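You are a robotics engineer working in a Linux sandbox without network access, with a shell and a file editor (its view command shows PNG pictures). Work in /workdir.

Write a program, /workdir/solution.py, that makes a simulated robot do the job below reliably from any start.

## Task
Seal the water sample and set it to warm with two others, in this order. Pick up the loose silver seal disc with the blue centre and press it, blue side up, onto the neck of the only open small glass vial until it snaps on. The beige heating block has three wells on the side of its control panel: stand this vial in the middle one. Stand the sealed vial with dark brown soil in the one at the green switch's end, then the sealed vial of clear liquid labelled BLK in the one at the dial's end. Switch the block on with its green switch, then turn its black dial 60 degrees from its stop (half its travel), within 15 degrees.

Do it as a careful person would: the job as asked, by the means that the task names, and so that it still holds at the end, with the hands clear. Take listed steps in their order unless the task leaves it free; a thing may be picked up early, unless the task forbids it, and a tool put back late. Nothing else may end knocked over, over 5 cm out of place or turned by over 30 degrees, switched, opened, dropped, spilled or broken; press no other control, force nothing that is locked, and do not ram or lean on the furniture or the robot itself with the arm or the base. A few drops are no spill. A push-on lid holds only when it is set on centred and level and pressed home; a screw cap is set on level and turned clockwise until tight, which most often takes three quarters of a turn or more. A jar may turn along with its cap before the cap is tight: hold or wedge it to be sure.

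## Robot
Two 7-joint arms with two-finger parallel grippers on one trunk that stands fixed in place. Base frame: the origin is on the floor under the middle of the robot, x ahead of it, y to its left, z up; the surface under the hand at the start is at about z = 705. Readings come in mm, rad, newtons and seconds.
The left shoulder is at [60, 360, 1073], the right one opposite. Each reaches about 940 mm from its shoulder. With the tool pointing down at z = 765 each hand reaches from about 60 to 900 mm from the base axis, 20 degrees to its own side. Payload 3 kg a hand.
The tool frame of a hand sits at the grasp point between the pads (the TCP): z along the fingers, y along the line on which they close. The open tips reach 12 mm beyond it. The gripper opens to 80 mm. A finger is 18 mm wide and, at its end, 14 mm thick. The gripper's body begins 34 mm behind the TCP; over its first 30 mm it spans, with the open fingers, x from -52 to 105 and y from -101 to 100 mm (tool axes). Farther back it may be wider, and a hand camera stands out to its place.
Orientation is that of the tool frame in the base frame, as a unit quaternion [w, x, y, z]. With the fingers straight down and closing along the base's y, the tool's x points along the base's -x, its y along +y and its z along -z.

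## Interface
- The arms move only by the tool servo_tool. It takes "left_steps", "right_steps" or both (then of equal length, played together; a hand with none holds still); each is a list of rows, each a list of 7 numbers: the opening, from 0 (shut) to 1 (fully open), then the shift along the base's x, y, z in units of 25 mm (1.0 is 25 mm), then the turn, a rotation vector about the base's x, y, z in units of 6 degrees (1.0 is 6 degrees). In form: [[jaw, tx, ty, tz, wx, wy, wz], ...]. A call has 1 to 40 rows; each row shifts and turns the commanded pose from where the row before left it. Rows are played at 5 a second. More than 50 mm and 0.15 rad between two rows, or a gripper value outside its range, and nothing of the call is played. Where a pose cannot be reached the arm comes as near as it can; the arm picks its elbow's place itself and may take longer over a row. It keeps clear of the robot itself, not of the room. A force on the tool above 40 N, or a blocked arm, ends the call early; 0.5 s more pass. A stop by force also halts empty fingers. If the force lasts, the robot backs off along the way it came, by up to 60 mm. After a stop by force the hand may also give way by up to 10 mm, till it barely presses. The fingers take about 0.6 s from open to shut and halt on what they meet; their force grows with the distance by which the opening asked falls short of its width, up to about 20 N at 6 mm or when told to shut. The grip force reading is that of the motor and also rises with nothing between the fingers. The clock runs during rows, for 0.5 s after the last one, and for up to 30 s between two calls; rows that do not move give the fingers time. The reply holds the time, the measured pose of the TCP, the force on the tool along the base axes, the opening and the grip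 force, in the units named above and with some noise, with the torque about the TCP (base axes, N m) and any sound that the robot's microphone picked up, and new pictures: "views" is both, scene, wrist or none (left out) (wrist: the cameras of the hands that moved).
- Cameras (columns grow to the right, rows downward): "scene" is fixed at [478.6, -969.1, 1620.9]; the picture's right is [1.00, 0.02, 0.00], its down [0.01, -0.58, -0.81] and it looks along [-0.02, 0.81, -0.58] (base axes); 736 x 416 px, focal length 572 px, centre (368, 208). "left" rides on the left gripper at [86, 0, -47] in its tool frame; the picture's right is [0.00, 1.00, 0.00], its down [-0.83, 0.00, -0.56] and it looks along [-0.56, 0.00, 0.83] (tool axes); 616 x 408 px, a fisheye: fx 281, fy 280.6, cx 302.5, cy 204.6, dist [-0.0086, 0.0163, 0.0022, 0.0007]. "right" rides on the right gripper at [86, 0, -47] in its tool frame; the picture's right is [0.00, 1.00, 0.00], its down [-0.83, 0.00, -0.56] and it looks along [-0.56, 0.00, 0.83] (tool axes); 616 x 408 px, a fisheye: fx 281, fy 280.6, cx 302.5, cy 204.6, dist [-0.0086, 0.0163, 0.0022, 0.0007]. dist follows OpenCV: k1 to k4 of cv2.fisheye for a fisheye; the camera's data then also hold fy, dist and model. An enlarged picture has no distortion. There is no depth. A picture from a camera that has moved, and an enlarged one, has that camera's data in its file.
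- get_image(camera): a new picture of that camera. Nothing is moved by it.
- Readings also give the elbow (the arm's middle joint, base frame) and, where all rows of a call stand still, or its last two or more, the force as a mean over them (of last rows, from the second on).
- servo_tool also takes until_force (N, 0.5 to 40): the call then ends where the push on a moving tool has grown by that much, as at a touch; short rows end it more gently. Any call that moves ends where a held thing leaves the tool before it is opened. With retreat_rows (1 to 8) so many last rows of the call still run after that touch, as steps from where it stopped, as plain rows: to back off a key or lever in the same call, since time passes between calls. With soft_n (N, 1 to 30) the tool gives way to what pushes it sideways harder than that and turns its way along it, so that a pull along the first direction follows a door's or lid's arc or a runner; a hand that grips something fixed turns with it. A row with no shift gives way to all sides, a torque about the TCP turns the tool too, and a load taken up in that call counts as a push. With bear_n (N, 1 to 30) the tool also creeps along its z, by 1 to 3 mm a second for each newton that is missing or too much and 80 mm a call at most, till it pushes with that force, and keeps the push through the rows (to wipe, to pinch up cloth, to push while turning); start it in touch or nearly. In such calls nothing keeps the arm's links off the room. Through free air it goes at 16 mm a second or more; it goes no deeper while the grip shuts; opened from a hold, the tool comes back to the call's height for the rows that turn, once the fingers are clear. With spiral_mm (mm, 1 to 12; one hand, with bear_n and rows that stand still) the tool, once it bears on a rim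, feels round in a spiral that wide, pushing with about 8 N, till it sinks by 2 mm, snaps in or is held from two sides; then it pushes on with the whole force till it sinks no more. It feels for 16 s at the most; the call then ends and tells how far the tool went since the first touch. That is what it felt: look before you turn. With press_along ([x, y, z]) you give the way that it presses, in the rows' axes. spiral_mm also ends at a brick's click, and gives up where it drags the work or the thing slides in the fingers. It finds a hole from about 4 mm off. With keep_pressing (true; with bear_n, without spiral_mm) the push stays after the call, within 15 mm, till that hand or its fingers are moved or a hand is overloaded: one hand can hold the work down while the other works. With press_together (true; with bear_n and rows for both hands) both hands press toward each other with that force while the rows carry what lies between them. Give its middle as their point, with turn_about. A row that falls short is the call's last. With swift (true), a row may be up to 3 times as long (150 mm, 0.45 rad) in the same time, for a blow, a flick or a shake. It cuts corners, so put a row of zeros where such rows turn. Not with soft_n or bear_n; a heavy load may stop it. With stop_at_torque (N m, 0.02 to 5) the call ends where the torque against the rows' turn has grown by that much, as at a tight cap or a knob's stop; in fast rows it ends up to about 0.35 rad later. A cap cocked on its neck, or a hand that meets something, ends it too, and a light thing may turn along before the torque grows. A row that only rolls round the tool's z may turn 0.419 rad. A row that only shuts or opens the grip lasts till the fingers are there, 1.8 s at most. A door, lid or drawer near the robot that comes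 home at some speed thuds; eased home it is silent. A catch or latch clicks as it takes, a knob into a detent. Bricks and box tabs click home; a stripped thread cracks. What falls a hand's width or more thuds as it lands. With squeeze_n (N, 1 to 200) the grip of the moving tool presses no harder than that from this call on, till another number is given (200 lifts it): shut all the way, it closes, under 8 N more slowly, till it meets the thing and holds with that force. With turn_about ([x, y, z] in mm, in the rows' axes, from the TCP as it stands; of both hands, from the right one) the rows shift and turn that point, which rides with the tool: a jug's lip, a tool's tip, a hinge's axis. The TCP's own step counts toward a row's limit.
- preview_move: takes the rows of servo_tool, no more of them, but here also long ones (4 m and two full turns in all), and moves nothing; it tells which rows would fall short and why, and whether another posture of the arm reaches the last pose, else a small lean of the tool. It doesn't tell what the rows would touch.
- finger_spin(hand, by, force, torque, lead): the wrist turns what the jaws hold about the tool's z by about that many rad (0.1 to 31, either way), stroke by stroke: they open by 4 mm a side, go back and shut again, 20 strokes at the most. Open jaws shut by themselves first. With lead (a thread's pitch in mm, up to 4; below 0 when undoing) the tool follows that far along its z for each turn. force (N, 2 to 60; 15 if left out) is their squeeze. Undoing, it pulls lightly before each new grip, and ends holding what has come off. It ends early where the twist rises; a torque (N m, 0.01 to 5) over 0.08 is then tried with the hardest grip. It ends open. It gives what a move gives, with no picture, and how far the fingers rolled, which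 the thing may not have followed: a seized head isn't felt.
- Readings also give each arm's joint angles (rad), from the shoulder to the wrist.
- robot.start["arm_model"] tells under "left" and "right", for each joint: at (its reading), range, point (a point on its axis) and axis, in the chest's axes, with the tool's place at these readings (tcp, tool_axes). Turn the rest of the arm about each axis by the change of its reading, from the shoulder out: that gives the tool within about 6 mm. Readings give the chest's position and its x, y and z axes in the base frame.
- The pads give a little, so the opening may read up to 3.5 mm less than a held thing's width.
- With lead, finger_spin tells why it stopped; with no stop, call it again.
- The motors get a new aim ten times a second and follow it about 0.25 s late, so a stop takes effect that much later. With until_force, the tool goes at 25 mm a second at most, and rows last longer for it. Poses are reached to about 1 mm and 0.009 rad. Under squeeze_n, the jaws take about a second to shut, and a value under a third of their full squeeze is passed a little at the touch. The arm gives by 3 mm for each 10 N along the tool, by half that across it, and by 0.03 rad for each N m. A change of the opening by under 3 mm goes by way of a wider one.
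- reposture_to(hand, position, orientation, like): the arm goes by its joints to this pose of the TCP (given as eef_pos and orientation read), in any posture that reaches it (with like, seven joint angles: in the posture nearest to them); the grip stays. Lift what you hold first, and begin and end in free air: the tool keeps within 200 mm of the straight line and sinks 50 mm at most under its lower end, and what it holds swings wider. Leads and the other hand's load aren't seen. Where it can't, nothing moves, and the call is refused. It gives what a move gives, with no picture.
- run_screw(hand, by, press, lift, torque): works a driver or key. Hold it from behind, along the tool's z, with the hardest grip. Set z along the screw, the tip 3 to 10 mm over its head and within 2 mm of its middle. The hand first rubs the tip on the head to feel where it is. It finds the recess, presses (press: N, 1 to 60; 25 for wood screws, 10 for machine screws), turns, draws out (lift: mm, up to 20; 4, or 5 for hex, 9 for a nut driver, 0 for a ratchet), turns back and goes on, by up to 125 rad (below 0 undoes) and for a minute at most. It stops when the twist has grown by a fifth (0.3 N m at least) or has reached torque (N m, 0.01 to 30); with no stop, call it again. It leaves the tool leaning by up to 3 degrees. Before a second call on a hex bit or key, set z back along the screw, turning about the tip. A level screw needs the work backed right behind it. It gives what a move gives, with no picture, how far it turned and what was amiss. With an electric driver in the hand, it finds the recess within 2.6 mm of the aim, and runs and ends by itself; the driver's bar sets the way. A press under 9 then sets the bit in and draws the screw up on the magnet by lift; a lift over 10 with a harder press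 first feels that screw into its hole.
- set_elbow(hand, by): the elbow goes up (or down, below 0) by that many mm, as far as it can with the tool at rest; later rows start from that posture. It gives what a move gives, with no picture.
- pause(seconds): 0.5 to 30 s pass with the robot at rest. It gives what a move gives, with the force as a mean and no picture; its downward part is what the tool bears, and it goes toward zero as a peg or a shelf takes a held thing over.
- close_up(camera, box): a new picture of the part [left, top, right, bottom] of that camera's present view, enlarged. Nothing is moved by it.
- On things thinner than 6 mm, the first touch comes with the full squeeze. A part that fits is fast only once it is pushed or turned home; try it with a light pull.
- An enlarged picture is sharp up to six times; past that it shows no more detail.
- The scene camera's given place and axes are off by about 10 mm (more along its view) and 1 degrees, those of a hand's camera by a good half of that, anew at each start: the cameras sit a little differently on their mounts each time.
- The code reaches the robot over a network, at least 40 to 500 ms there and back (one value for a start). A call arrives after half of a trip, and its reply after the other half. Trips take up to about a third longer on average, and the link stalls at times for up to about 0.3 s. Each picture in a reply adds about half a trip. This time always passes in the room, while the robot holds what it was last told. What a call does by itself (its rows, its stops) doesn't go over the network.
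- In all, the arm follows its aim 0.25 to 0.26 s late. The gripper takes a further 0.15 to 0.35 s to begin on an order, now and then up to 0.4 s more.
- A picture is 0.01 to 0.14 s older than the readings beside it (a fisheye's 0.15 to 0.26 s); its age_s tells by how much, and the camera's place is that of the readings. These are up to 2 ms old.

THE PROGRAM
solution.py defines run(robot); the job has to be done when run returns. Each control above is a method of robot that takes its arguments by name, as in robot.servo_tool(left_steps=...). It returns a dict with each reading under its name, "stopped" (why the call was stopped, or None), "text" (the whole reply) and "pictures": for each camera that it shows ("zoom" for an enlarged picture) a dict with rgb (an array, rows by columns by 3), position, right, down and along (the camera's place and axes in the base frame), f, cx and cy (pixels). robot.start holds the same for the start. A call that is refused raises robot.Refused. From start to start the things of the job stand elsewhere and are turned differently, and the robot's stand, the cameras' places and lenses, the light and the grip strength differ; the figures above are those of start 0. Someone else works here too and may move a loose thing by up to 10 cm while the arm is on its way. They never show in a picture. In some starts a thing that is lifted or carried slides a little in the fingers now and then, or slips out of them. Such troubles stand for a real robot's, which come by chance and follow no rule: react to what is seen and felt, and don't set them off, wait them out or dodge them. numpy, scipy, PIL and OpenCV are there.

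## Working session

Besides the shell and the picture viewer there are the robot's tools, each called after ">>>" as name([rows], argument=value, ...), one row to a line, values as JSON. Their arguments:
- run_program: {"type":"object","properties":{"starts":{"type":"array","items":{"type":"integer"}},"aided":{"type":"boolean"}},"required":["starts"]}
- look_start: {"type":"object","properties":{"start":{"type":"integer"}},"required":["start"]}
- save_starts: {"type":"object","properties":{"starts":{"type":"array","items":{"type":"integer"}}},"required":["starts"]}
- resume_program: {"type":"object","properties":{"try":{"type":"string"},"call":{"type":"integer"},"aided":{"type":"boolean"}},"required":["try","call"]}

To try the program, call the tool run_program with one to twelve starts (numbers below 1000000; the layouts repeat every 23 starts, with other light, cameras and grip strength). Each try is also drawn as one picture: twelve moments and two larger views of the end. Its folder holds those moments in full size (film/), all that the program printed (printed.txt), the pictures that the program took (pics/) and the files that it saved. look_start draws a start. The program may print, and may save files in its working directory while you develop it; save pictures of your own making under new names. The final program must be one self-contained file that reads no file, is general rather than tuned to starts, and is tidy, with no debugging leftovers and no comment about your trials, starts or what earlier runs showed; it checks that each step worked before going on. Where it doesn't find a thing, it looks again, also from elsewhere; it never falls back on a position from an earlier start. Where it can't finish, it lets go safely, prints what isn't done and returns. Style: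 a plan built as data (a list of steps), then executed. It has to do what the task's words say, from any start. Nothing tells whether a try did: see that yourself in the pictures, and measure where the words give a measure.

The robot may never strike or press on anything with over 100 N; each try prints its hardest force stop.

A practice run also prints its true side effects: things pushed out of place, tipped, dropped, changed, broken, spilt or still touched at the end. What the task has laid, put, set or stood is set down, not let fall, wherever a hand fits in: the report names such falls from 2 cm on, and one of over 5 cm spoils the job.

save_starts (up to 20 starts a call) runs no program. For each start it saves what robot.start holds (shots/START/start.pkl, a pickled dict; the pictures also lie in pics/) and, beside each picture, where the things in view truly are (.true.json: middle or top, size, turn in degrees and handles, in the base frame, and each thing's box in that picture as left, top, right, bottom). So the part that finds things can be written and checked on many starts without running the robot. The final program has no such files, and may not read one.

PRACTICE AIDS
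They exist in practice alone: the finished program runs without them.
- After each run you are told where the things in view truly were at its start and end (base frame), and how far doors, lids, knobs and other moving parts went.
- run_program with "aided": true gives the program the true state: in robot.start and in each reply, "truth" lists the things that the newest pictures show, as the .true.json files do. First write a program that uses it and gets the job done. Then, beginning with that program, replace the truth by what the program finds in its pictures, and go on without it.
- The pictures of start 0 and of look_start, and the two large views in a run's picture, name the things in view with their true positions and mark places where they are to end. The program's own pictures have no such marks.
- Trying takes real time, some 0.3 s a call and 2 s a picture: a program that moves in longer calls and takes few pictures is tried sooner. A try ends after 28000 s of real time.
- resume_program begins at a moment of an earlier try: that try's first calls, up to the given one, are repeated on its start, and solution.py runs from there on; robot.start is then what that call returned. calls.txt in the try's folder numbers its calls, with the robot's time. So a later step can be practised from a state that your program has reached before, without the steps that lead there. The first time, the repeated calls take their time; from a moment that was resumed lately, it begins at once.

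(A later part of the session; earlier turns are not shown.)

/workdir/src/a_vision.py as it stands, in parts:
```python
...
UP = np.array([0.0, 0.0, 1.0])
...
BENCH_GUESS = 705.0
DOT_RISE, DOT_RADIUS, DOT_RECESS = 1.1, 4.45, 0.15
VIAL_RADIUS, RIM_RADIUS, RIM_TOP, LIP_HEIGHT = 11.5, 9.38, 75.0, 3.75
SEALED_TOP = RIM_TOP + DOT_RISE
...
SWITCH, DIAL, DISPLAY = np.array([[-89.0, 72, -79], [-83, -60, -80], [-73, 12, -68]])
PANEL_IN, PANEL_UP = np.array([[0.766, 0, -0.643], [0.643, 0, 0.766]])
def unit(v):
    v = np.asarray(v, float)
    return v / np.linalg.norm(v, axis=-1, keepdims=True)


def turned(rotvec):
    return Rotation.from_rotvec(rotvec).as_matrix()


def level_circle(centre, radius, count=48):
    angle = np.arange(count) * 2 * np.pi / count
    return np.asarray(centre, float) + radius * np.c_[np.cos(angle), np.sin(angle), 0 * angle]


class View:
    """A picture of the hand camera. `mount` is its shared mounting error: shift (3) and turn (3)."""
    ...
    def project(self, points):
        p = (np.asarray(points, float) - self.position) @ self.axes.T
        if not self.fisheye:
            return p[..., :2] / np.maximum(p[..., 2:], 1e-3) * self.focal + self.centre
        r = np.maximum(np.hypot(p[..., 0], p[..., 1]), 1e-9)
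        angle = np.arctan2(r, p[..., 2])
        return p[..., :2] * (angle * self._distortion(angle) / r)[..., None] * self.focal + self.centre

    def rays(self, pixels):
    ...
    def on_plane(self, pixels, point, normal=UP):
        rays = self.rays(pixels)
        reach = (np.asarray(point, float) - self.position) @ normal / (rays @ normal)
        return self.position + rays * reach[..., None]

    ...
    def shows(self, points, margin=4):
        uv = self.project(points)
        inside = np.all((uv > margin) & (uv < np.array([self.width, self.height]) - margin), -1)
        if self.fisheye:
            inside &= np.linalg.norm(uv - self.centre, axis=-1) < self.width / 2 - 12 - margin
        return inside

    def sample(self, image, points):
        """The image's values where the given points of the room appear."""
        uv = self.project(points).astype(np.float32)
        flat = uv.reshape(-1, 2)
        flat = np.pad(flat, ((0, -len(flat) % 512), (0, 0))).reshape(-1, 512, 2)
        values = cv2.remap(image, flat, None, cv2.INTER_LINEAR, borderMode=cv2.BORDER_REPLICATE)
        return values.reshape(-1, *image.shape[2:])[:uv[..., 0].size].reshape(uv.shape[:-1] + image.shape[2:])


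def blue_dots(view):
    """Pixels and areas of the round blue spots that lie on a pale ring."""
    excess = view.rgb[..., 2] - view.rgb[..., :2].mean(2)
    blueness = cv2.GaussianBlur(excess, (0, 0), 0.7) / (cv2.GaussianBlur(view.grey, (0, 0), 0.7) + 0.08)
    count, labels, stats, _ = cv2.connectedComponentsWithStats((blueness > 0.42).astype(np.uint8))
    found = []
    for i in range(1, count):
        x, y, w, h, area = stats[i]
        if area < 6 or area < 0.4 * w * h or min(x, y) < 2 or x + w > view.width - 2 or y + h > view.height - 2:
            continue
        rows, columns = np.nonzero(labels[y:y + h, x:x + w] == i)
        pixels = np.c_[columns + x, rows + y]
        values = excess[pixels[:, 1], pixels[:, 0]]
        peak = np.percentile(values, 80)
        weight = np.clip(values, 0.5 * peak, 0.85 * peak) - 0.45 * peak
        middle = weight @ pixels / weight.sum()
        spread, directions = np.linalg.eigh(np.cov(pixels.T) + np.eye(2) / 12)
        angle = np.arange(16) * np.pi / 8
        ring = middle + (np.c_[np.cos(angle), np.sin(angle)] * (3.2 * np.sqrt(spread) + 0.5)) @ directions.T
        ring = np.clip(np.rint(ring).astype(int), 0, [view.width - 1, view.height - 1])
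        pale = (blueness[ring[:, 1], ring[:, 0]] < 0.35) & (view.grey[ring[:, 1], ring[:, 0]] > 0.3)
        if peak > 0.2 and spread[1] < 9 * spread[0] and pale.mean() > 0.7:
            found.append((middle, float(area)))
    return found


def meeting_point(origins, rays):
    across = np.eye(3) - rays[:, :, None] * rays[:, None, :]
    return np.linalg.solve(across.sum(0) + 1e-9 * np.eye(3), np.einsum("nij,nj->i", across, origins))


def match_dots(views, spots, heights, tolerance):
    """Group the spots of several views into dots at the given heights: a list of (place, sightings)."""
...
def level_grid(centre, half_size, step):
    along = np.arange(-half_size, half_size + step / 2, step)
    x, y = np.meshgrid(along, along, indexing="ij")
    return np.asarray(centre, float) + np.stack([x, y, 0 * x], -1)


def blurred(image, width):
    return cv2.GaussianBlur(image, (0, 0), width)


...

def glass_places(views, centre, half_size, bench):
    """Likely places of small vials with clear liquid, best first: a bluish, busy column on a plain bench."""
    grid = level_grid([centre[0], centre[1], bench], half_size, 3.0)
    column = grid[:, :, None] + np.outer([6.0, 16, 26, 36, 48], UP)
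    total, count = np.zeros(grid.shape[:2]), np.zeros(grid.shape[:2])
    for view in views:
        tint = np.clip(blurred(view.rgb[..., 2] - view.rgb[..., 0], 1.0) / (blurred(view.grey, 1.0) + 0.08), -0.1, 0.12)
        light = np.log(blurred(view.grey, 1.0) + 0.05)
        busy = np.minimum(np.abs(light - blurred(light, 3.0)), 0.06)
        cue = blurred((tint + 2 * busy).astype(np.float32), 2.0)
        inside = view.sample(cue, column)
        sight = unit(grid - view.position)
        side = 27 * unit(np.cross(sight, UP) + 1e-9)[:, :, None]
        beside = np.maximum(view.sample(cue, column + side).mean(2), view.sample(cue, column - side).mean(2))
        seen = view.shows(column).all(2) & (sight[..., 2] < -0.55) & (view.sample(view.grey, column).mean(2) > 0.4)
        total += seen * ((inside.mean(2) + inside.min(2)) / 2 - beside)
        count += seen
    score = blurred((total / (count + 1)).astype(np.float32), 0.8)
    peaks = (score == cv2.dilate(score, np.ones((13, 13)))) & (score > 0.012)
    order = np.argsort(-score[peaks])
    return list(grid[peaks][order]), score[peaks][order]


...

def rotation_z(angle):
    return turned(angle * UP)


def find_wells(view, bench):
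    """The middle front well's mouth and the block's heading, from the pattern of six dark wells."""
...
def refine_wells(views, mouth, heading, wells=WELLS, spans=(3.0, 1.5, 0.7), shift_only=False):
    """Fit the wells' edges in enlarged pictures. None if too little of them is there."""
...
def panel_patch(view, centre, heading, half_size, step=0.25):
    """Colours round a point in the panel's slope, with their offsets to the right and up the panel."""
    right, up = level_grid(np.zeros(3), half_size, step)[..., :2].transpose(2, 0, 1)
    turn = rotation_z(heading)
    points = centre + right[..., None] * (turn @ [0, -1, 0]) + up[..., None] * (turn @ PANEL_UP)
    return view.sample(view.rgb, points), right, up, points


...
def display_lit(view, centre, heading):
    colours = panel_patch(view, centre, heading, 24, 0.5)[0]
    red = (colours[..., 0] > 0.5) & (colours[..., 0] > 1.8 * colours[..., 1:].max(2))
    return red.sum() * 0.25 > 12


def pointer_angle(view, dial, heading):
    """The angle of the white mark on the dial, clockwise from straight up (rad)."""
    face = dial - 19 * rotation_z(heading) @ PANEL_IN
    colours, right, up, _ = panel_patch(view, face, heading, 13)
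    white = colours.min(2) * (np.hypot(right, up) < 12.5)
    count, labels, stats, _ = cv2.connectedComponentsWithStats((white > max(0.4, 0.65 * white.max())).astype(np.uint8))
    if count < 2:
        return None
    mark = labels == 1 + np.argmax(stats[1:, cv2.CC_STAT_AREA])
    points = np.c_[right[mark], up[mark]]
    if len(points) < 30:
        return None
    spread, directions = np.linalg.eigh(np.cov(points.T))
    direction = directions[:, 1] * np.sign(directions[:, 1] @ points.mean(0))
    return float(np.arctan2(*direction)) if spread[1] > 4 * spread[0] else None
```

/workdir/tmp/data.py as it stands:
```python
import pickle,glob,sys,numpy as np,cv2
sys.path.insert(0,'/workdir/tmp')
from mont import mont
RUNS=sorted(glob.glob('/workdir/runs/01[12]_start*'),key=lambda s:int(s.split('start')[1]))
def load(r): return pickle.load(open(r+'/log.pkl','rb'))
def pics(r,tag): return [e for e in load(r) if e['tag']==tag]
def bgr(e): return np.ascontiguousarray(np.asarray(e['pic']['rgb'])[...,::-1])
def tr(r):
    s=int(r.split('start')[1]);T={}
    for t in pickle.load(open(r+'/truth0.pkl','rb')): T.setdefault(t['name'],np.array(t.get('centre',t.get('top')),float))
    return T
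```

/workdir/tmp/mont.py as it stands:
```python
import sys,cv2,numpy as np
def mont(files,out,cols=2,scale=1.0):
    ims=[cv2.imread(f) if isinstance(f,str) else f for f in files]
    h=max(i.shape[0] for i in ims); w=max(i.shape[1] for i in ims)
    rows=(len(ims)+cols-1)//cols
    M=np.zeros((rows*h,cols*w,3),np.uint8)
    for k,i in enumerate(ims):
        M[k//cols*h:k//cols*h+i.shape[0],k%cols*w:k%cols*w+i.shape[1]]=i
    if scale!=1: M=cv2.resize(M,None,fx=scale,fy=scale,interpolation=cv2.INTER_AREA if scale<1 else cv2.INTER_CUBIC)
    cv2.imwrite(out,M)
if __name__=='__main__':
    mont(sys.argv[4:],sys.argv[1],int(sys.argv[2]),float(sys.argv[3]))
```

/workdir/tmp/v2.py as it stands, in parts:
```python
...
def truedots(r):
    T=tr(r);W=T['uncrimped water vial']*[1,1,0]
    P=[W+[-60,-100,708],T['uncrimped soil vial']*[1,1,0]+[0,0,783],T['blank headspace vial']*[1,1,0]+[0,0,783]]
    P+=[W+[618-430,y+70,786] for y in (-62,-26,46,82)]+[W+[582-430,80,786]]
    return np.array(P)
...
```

View /workdir/tmp/a.png

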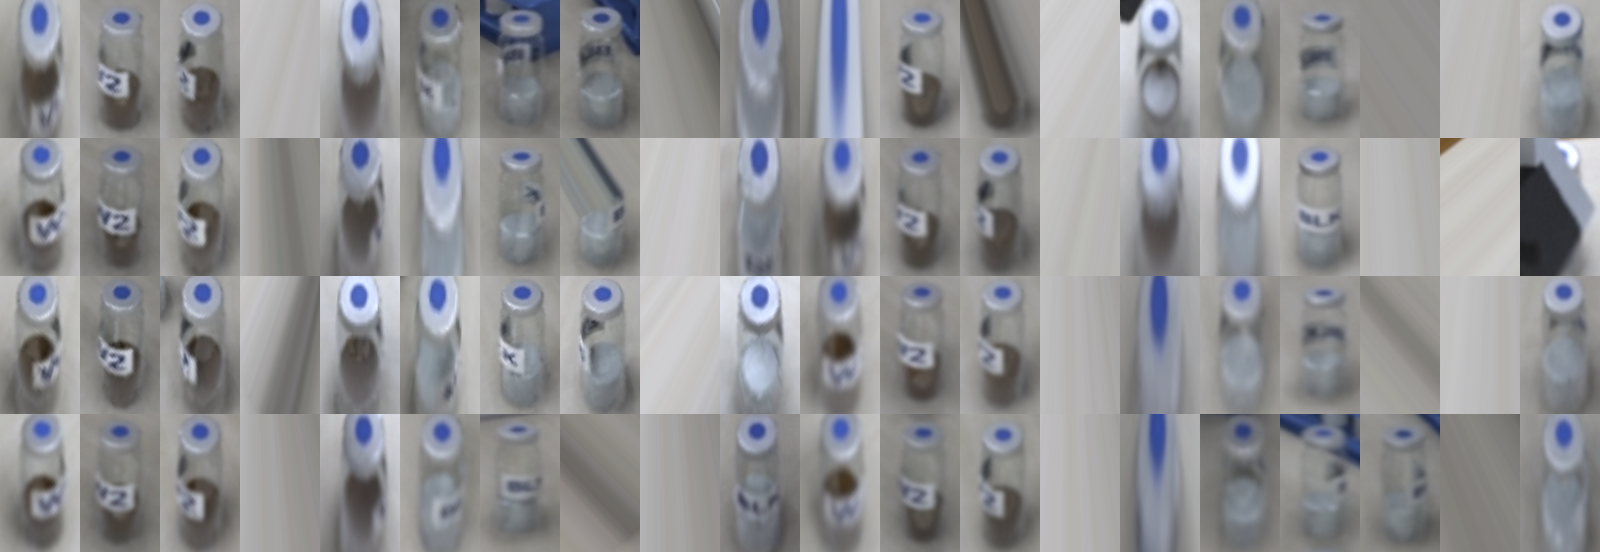

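```bash
cd /workdir/tmp && cat > v8.py <<'E'
from v2 import *
M=pickle.load(open('M.pkl','rb'))
r=RUNS[4];m=M[r];B=tr(r)['middle front block well']+[0,0,36]
a,b,c=[View(pics(r,t)[0]['pic'],m) for t in ['block_far','block','panel']]
def tri(*vs): return meeting_point(np.array([v.position for v,u in vs]),np.array([v.rays(np.array(u,float)) for v,u in vs]))-B
print('vortex insert top right-front corner',tri((a,(1403-1232,476-408)),(b,(52,1016-816)),(c,(688-616,882-816))))
print('vortex insert top right-rear corner',tri((a,(1406-1232,452-408)),(b,(52,976-816)),(c,(697-616,845-816))))
print('crimper jaw',tri((a,(1795-1232,598-408)),(b,(577,1050-816))))
E
python3 v8.py
cd /workdir/src && cat > b_arm.py <<'E'


class Setback(Exception):
    """A step did not go as it should; it may be tried again."""


def attitude(yaw, tilt):
    """Tool axes with the fingers leaning `tilt` degrees from straight down toward `yaw`, the camera on that side."""
    return Rotation.from_euler("ZY", [yaw, -tilt], degrees=True).as_matrix() @ np.diag([1.0, -1.0, -1.0])


def rotvec(matrix):
    return Rotation.from_matrix(matrix).as_rotvec()


def route(start, stops, pace=32.0):
    """Poses (place, axes) from `start` through `stops`, all given as (x, y, z, yaw, tilt), eased at each stop."""
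    poses = []
    for a, b in zip([start, *stops], stops):
        a, b = np.asarray(a, float), np.asarray(b, float)
        count = int(1.25 * max(np.linalg.norm((b - a)[:3]) / pace, np.linalg.norm((b - a)[3:]) / 6.0)) + 1
        part = np.arange(1, count + 1) / count
        for p in a + np.outer(0.5 * part + 0.5 * part ** 2 * (3 - 2 * part), b - a):
            poses.append((p[:3], attitude(*p[3:])))
    return poses


class Linkage:
    """The arm's kinematics, to foresee its posture along a route."""

    def __init__(self, start, hand):
        model = start["arm_model"][hand]
        chest, origin = np.array(start["chest axes"], float), np.array(start["chest position"], float)
        self.at, self.range = np.array(model["at"]), np.array(model["range"])
        self.points, self.axes = np.array(model["point"]) @ chest + origin, unit(model["axis"]) @ chest
        self.tcp, self.tool = np.array(model["tcp"]) @ chest + origin, (np.array(model["tool_axes"]) @ chest).T

    def forward(self, joints):
        turn, shift, points, axes = np.eye(3), np.zeros(3), [], []
        for point, axis, step in zip(self.points, self.axes, turned(self.axes * (joints - self.at)[:, None])):
            points.append(turn @ point + shift)
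            axes.append(turn @ axis)
            turn, shift = turn @ step, shift + turn @ (point - step @ point)
        return turn @ self.tcp + shift, turn @ self.tool, np.array(points), np.array(axes)

    def follow(self, joints, poses):
        """Final joints, least room to a joint's limit (rad), largest joint step and the elbow's largest y."""
        joints = np.array(joints, float)
        room, jerk, elbow = np.inf, 0.0, -np.inf
        for place, tool in poses:
            before = joints
            for _ in range(2):
                tcp, now, points, axes = self.forward(joints)
                jacobian = np.r_[np.cross(axes, tcp - points).T, axes.T]
                joints = joints + np.linalg.lstsq(jacobian, np.r_[place - tcp, rotvec(tool @ now.T)], rcond=None)[0]
            room = min(room, (joints - self.range[:, 0]).min(), (self.range[:, 1] - joints).min())
            jerk, elbow = max(jerk, np.abs(joints - before).max()), max(elbow, points[3, 1])
        return joints, room, jerk, elbow
E
cd ../tmp && cat > s1.py <<'E'
import pickle,sys,time,numpy as np
exec(open('/workdir/src/a_vision.py').read()+open('/workdir/src/b_arm.py').read())
np.set_printoptions(precision=2,suppress=True,linewidth=170)
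SURVEY=[(470,190,990,180,19),(490,-100,990,180,19),(440,-150,900,135,0),(420,-90,960,95,32),(440,130,940,70,5),(370,40,990,15,19),(690,100,975,10,32)]
if __name__=='__main__':
  for s in [0,9,15,22]:
    st=pickle.load(open(f'/workdir/shots/{s}/start.pkl','rb'));K=Linkage(st,'left');q=np.array(st['left_joint angles'])
    cur=(*st['left_eef_pos'],180,0);print(s)
    for p in SURVEY:
        t=time.time();q,room,jerk,el=K.follow(q,route(cur,[p]));cur=p
        if s in(0,15) or p==SURVEY[-1]: print(p,q,'room %.2f jerk %.2f elbow %.0f'%(room,jerk,el))
  pic=st['pictures']['left'];cnt={}
  for z in(706,781):
    g=level_grid([430,30,z],360,40)[4:-3];c=np.zeros(g.shape[:2],int)
    for p in SURVEY[:-1]:
        R=attitude(*p[3:]);P=dict(pic,position=np.array(p[:3])+R@[86,0,-47],right=R@[0,1,0],down=R@[-.83,0,-.56],along=R@[-.56,0,.83]);v=View(P,np.zeros(6))
        c+=v.shows(g)&(v.project(g)[...,1]<270)&(unit(g-v.position)[...,2]<-.5)
    print('x',g[0,0,0],g[-1,0,0],'y',g[0,0,1],g[0,-1,1]);print('\n'.join(''.join(map(str,r)) for r in c))
E
python3 s1.py
```

```text
vortex insert top right-front corner [  5.65 194.41  -0.43]
vortex insert top right-rear corner [ 37.89 197.2    1.28]
crimper jaw [ -21.23 -267.34   -2.72]
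0
(470, 190, 990, 180, 19) [ 0.15 -0.03  0.2   2.28  0.13  1.2   0.28] room 0.50 jerk 0.11 elbow 359
(490, -100, 990, 180, 19) [0.45 0.49 0.37 1.61 0.07 1.31 0.77] room 0.77 jerk 0.08 elbow 330
(440, -150, 900, 135, 0) [ 0.54  0.51  0.43  1.87 -0.28  0.82  0.32] room 1.16 jerk 0.06 elbow 237
(420, -90, 960, 95, 32) [ 0.59  0.55  0.49  1.61 -0.46  1.58 -0.28] room 1.18 jerk 0.09 elbow 221
(440, 130, 940, 70, 5) [ 0.15 -0.1   0.42  2.55 -0.07  0.7  -1.3 ] room 0.49 jerk 0.16 elbow 320
(370, 40, 990, 15, 19) [ 0.35 -0.28  0.53  2.62 -0.27  0.64 -1.8 ] room 0.42 jerk 0.05 elbow 327
(690, 100, 975, 10, 32) [ 0.08  0.38  0.34  1.96 -0.94  0.51 -1.83] room 0.44 jerk 0.08 elbow 324
9
(690, 100, 975, 10, 32) [ 0.13  0.38  0.29  1.96 -0.91  0.5  -1.85] room 0.44 jerk 0.07 elbow 326
15
(470, 190, 990, 180, 19) [ 0.21 -0.03  0.14  2.28  0.12  1.2   0.29] room 0.75 jerk 0.06 elbow 339
(490, -100, 990, 180, 19) [0.49 0.48 0.31 1.61 0.09 1.31 0.76] room 0.78 jerk 0.08 elbow 331
(440, -150, 900, 135, 0) [ 0.58  0.5   0.38  1.87 -0.25  0.81  0.3 ] room 1.16 jerk 0.06 elbow 233
(420, -90, 960, 95, 32) [ 0.63  0.54  0.44  1.62 -0.44  1.57 -0.3 ] room 1.18 jerk 0.09 elbow 217
(440, 130, 940, 70, 5) [ 0.21 -0.09  0.35  2.55 -0.08  0.7  -1.29] room 0.49 jerk 0.16 elbow 322
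(370, 40, 990, 15, 19) [ 0.4  -0.27  0.47  2.62 -0.3   0.65 -1.78] room 0.42 jerk 0.05 elbow 331
(690, 100, 975, 10, 32) [ 0.14  0.37  0.28  1.96 -0.9   0.49 -1.85] room 0.44 jerk 0.07 elbow 327
22
(690, 100, 975, 10, 32) [ 0.1   0.38  0.33  1.96 -0.93  0.51 -1.83] room 0.44 jerk 0.08 elbow 325
x 230.0 670.0 y -330.0 390.0
2212222223355454332
2233333445555554432
2444454455555544442
4444455455555544433
4444455555555554433
4444455665555554333
4444455666655554333
4444446666655553333
3344446666665553333
3334456666665443222
2212234443332332111
1111334333332211000
x 230.0 670.0 y -330.0 390.0
1100012211122122211
2221122222455433322
2222333444555443322
2334445444555444322
3334445545555444322
2344445555555444322
2244445556555443332
2234445566555543332
2233445566555432221
0121123443223311110
0011113333222210000
0000102222222210000
```

```bash
cd /workdir/tmp && cat > s2.py <<'E'
from s1 import *
from data import mont
L=pickle.load(open('/workdir/runs/008_start0/log.pkl','rb'))
e=L[3];v=View(e['pic'],np.zeros(6));R=e['R'];p=e['p']
for name,uv in [('tip in',(187,632)),('tip out',(106,632)),('knee out',(88,715)),('knee in',(135,773)),('slant out',(0,812)),('pad in',(182,716)),('pad top',(118,716)),('base',(22,845)),('base in',(62,848))]:
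    u=np.array([uv[0],uv[1]-493])/0.8
    print(name,[(v.on_plane(u,p+R[:,0]*x,R[:,0])-p)@R for x in (9,-9)])
st=pickle.load(open('/workdir/shots/0/start.pkl','rb'));K=Linkage(st,'left')
q=np.array([0.1,0.38,0.33,1.96,-0.93,0.51,-1.83])
for W in [(881,18),(881,102),(781,118),(781,202)]:
  for tilt in (35,42):
    print(W,tilt,[(y,*np.round(K.follow(q,route((690,100,975,10,32),[(W[0]-100,W[1],905,y,tilt),(*W,905,y,tilt),(*W,850,y,tilt)]))[1:],2).tolist()) for y in (-30,-15,0,15,25,35)])
E
python3 s2.py
```

```text
tip in [array([ 9.  , -9.51, 13.21]), array([ -9.  , -11.61,  27.27])]
tip out [array([  9.  , -22.35,  13.23]), array([ -9.  , -27.46,  27.29])]
knee out [array([  9.  , -22.15,  -0.69]), array([ -9.  , -27.22,  10.1 ])]
knee in [array([  9.  , -14.43,  -8.55]), array([ -9.  , -17.68,   0.41])]
slant out [array([  9.  , -30.09, -13.13]), array([ -9.  , -37.02,  -5.24])]
pad in [array([ 9.  , -9.09, -0.86]), array([ -9.  , -11.09,   9.9 ])]
pad top [array([  9.  , -17.96,  -0.85]), array([ -9.  , -22.04,   9.91])]
base [array([  9.  , -26.32, -16.68]), array([ -9.  , -32.36,  -9.63])]
base in [array([  9.  , -21.59, -17.  ]), array([ -9.  , -26.52, -10.02])]
(881, 18) 35 [(-30, 0.36, 0.2, 331.41), (-15, 0.4, 0.2, 313.37), (0, 0.39, 0.21, 311.57), (15, -0.07, 0.36, 309.77), (25, -19.7, 22.43, 447.41), (35, -5.33, 5.29, 307.36)]
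(881, 18) 42 [(-30, 0.37, 0.18, 330.98), (-15, 0.43, 0.17, 312.56), (0, 0.45, 0.18, 310.75), (15, 0.35, 0.22, 308.93), (25, 0.21, 0.5, 307.72), (35, -34.55, 32.33, 626.1)]
(881, 102) 35 [(-30, 0.49, 0.17, 379.35), (-15, 0.56, 0.16, 343.27), (0, 0.58, 0.16, 315.34), (15, 0.57, 0.18, 312.78), (25, 0.53, 0.19, 311.26), (35, 0.43, 0.23, 310.99)]
(881, 102) 42 [(-30, 0.46, 0.15, 384.45), (-15, 0.56, 0.14, 340.32), (0, 0.6, 0.15, 314.02), (15, 0.6, 0.16, 311.73), (25, 0.56, 0.18, 310.19), (35, 0.48, 0.2, 310.16)]
(781, 118) 35 [(-30, 0.59, 0.11, 393.06), (-15, 0.66, 0.12, 351.42), (0, 0.83, 0.14, 323.03), (15, 0.93, 0.15, 312.85), (25, 0.91, 0.14, 311.76), (35, 0.89, 0.12, 312.16)]
(781, 118) 42 [(-30, -0.03, 0.45, 355.44), (-15, 0.52, 0.26, 327.42), (0, 0.78, 0.29, 315.3), (15, 0.93, 0.25, 310.97), (25, 0.92, 0.21, 310.47), (35, 0.89, 0.15, 311.4)]
(781, 202) 35 [(-30, 0.56, 0.15, 444.19), (-15, 0.55, 0.12, 394.84), (0, 0.7, 0.12, 357.61), (15, 0.89, 0.11, 336.03), (25, 0.97, 0.11, 324.73), (35, 0.97, 0.11, 316.73)]
(781, 202) 42 [(-30, 0.03, 0.54, 420.57), (-15, 0.11, 0.43, 365.19), (0, 0.64, 0.27, 336.84), (15, 0.89, 0.17, 325.02), (25, 0.97, 0.17, 316.52), (35, 0.98, 0.15, 314.86)]
```

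```bash
cd /workdir/src && python3 - <<'E'
s=open('a_vision.py').read()
s=s.replace("1.1, 4.45, 0.15","1.1, 4.43, 0.15").replace("11.5, 9.38, 75.0, 3.75","11.5, 9.42, 75.0, 3.75")
s=s.replace("(view.grey[ring[:, 1], ring[:, 0]] > 0.3)","(view.grey[ring[:, 1], ring[:, 0]] > 0.22)").replace("peak > 0.2 and","peak > 0.12 and")
s=s.replace('''    def sample(self, image, points):''','''    def shows_past_fingers(self, points):
        return self.shows(points) & (self.project(points)[..., 1] < 0.65 * self.height)

    def sample(self, image, points):''')
a=s.index("def glass_places");b=s.index("def rotation_z")
s=s[:a]+'''def bare_bench(view):
    """1 where the picture shows smooth bench of its usual colour, else 0."""
    rgb = blurred(view.rgb, 1.2)
    grey = rgb.mean(2) + 0.02
    tint = np.maximum(np.abs(rgb[..., 2] - rgb[..., 0] + 0.02 * grey), np.abs(rgb[..., 1] - rgb[..., ::2].mean(2)))
    busy = blurred(np.abs(np.log(grey) - blurred(np.log(grey), 2.5)), 1.2)
    return ((tint < 0.08 * grey) & (grey > 0.45) & (busy < 0.016)).astype(np.float32)


class Scene:
    """What a set of wide pictures tells about the bench."""

    def __init__(self, views, bench):
        self.views, self.bench = views, bench
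        self.bare = [bare_bench(view) for view in views]
        heights = bench + np.arange(-20, 110, 4.0)
        self.dots = [place for place, _ in match_dots(views, [blue_dots(view) for view in views], heights, 6.0)]

    def blocked(self, points):
        """True where the points are in view, but no view sees the bench through them."""
        shown = [view.shows_past_fingers(points) for view in self.views]
        free = [seen & (view.sample(bare, points) > 0.5) for view, bare, seen in zip(self.views, self.bare, shown)]
        return np.any(shown, axis=0) & ~np.any(free, axis=0)

    def stands_free(self, place):
        return self.blocked(level_circle([place[0], place[1], self.bench], 25)).mean() < 0.5

    def brownness(self, place):
        """How much redder than blue the lower half of a standing vial is, in its brownest parts."""
        column = np.array([place[0], place[1], self.bench]) + np.outer(np.arange(2.0, 44, 3), UP)
        values = []
        for view in self.views:
            sight = unit(column[0] - view.position)
            if view.shows_past_fingers(column).all() and sight[2] > -0.975:
                patch = column[:, None] + np.outer(np.arange(-6, 7, 3), unit(np.cross(sight, UP)))
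                red, _, blue = view.sample(blurred(view.rgb, 0.8), patch).T
                values.append(np.percentile((red - blue) / (red + blue + 0.05), 80))
        return float(np.median(values)) if values else None

    def open_vials(self, centre, half_size):
        """Likely places of an open vial of water, best first: a bluish, busy column without a dot."""
        grid = level_grid([centre[0], centre[1], self.bench], half_size, 3.0)
        column = grid[:, :, None] + np.outer([6.0, 16, 26, 36, 48], UP)
        total, count = np.zeros(grid.shape[:2]), np.zeros(grid.shape[:2])
        for view in self.views:
            grey = blurred(view.grey, 1.0) + 0.06
            tint = np.clip(blurred(view.rgb[..., 2] - view.rgb[..., 0], 1.0) / grey, -0.1, 0.12)
            busy = np.minimum(np.abs(np.log(grey) - blurred(np.log(grey), 3.0)), 0.06)
            cue = blurred(tint + 2 * busy, 2.0)
            inside = view.sample(cue, column)
            sight = unit(grid - view.position)
            side = 27 * unit(np.cross(sight, UP) + 1e-9)[:, :, None]
            beside = np.minimum(view.sample(cue, column + side).mean(2), view.sample(cue, column - side).mean(2))
            seen = view.shows_past_fingers(column).all(2) & (sight[..., 2] < -0.55)
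            total += seen * ((inside.mean(2) + inside.min(2)) / 2 - np.maximum(beside, 0))
            count += seen
        score = blurred((total / (count + 1)).astype(np.float32), 0.8)
        peaks = (score == cv2.dilate(score, np.ones((13, 13)))) & (score > 0.03)
        return [place for place in grid[peaks][np.argsort(-score[peaks])]
                if all(apart(place, dot) > 20 for dot in self.dots) and self.stands_free(place)]


'''+s[b:]
s=s.replace('''def turned(rotvec):''','''def apart(a, b):
    return float(np.hypot(a[0] - b[0], a[1] - b[1]))


def turned(rotvec):''')
a=s.index("def pointer_angle")
s=s[:a]+'''def pointer_angle(view, dial, heading):
    """The angle of the white bar on the black dial, clockwise from straight up (rad)."""
    face = dial - 21 * rotation_z(heading) @ PANEL_IN
    colours, right, up, _ = panel_patch(view, face, heading, 20)
    white = colours.min(2)
    bars = []
    for level in (0.3, 0.45, 0.6, 0.8):
        count, labels, stats, _ = cv2.connectedComponentsWithStats((white > level).astype(np.uint8))
        for i in np.nonzero((stats[:, cv2.CC_STAT_AREA] > 60) & (stats[:, cv2.CC_STAT_AREA] < 500))[0]:
            points = np.c_[right[labels == i], up[labels == i]]
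            spread, directions = np.linalg.eigh(np.cov(points.T))
            outward, sideways = points.mean(0) @ directions[:, ::-1]
            if spread[1] > 5 * spread[0] and 2 < abs(outward) < 11 and abs(sideways) < 5:
                bars.append((white[labels == i].mean(), np.arctan2(*(directions[:, 1] * np.sign(outward)))))
    return float(max(bars)[1]) if bars else None
'''
open('a_vision.py','w').write(s)
E
cd ../tmp && cat > v9.py <<'E'
from v2 import *
import time,a_vision as A
M=pickle.load(open('M.pkl','rb'));out=[]
def zv(r,tag,m,base=None): return View(pics(r,tag)[0]['pic'],m,View(pics(r,base or tag[:-5])[0]['pic'],m).white)
for r in RUNS:
    m=M[r];T=tr(r);W=T['uncrimped water vial']*[1,1,0]+[0,0,780];t0=time.time()
    V=[View(e['pic'],m) for e in pics(r,'survey')];S=Scene(V,705)
    P=truedots(r)
    print(r[-7:],'open',[(p-W)[:2].round().tolist() for p in S.open_vials([430,30],330)],'brown',[round(S.brownness(p) or 9,2) for p in P[1:]],'blocked',[round(float(S.blocked(level_circle([*p[:2],705],25)).mean()),2) for p in [W,*P]],'%.1f'%(time.time()-t0))
    w=find_wells(View(pics(r,'block_far')[0]['pic'],m),705);mo,h=refine_wells([zv(r,'block_zoom',m)],*w)
    print('   ',np.degrees(pointer_angle(zv(r,'dial',m,'panel'),mo+DIAL,h) or 9).round(1))
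    g=level_grid([450,50,705],330,2);im=sum(S.blocked(g+[0,0,z]).astype(np.uint8)*40 for z in (50,65,80,95,110,125))
    out.append(cv2.cvtColor(im,cv2.COLOR_GRAY2BGR))
for r in RUNS[:4]:
    out.append(cv2.resize(cv2.cvtColor((bare_bench(View(pics(r,'survey')[4]['pic'],M[r]))*255).astype(np.uint8),cv2.COLOR_GRAY2BGR),(331,220)))
mont(out,'a.png',4,1)
L=pickle.load(open('/workdir/runs/008_start0/log.pkl','rb'));m=np.zeros(6)
for i in (14,20): print(np.degrees(pointer_angle(View(L[i+1]['pic'],m,View(L[i]['pic'],m).white),np.array([748,50,747.]),0) or 9))
print([display_lit(View(L[i]['pic'],m),np.array([831,110,827])+DISPLAY,0) for i in (10,12,14,20)])
E
python3 v9.py
```

```text
_start1 open [[-3.0, 1.0], [150.0, 163.0], [135.0, -173.0], [135.0, 103.0], [162.0, -140.0]] brown [0.09, -0.02, 0.11, 0.11, 0.11, 0.1, 0.06] blocked [0.0, 0.0, 0.0, 0.12, 0.92, 0.83, 1.0, 1.0, 0.69] 1.4
    -59.8
_start3 open [[203.0, 266.0], [-1.0, -1.0], [155.0, -4.0], [149.0, 161.0], [134.0, 266.0], [140.0, 110.0], [143.0, 53.0], [131.0, -163.0], [89.0, -280.0], [212.0, 185.0]] brown [0.02, -0.04, 0.09, 0.09, 0.04, 0.06, 0.07] blocked [0.0, 0.0, 0.0, 0.04, 0.85, 0.92, 1.0, 1.0, 0.62] 1.3
    -59.8
_start4 open [[-5.0, 0.0], [133.0, 267.0], [154.0, 165.0], [-179.0, 456.0]] brown [0.06, -0.02, 0.11, 0.05, 0.12, 0.13, -0.03] blocked [0.0, 0.0, 0.0, 0.0, 1.0, 0.94, 1.0, 0.92, 0.62] 1.3
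    -59.6
_start7 open [[-6.0, -2.0], [132.0, 271.0], [150.0, 163.0], [132.0, -170.0], [132.0, 91.0], [162.0, -143.0]] brown [0.06, -0.01, 0.12, 0.12, 0.1, 0.11, 0.01] blocked [0.0, 0.0, 0.0, 0.0, 0.85, 0.83, 0.96, 0.96, 0.56] 1.2
    -59.8
_start9 open [[-3.0, 0.0], [135.0, 267.0], [150.0, 165.0], [330.0, 348.0], [147.0, 0.0], [144.0, -180.0], [156.0, -135.0]] brown [0.06, -0.03, 0.14, 0.14, 0.13, 0.12, -0.01] blocked [0.02, 0.0, 0.06, 0.06, 0.96, 0.88, 0.85, 0.92, 0.67] 1.3
    -59.7
start13 open [[-5.0, -2.0], [136.0, 268.0], [136.0, -173.0], [127.0, 82.0]] brown [0.08, -0.04, 0.12, 0.11, 0.12, 0.11, -0.03] blocked [0.0, 0.0, 0.0, 0.02, 1.0, 0.96, 0.98, 1.0, 0.71] 1.1
    -59.6
start15 open [[-5.0, 0.0], [133.0, 267.0], [157.0, 162.0], [148.0, -3.0], [-182.0, 291.0], [121.0, -162.0]] brown [0.06, -0.04, 0.1, 0.04, 0.12, 0.12, -0.03] blocked [0.02, 0.0, 0.0, 0.04, 0.88, 0.71, 0.81, 0.77, 0.31] 1.4
    -59.7
start18 open [[-5.0, -2.0], [151.0, 160.0], [148.0, 1.0], [136.0, 265.0], [136.0, -173.0], [127.0, 100.0], [-176.0, 412.0]] brown [0.05, -0.01, 0.12, 0.11, 0.12, 0.1, -0.03] blocked [0.0, 0.0, 0.0, 0.1, 0.92, 0.92, 0.98, 1.0, 0.5] 1.3
    -59.9
-59.91019536758193
-28.544312903172496
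[np.False_, np.True_, np.True_, np.True_]
```

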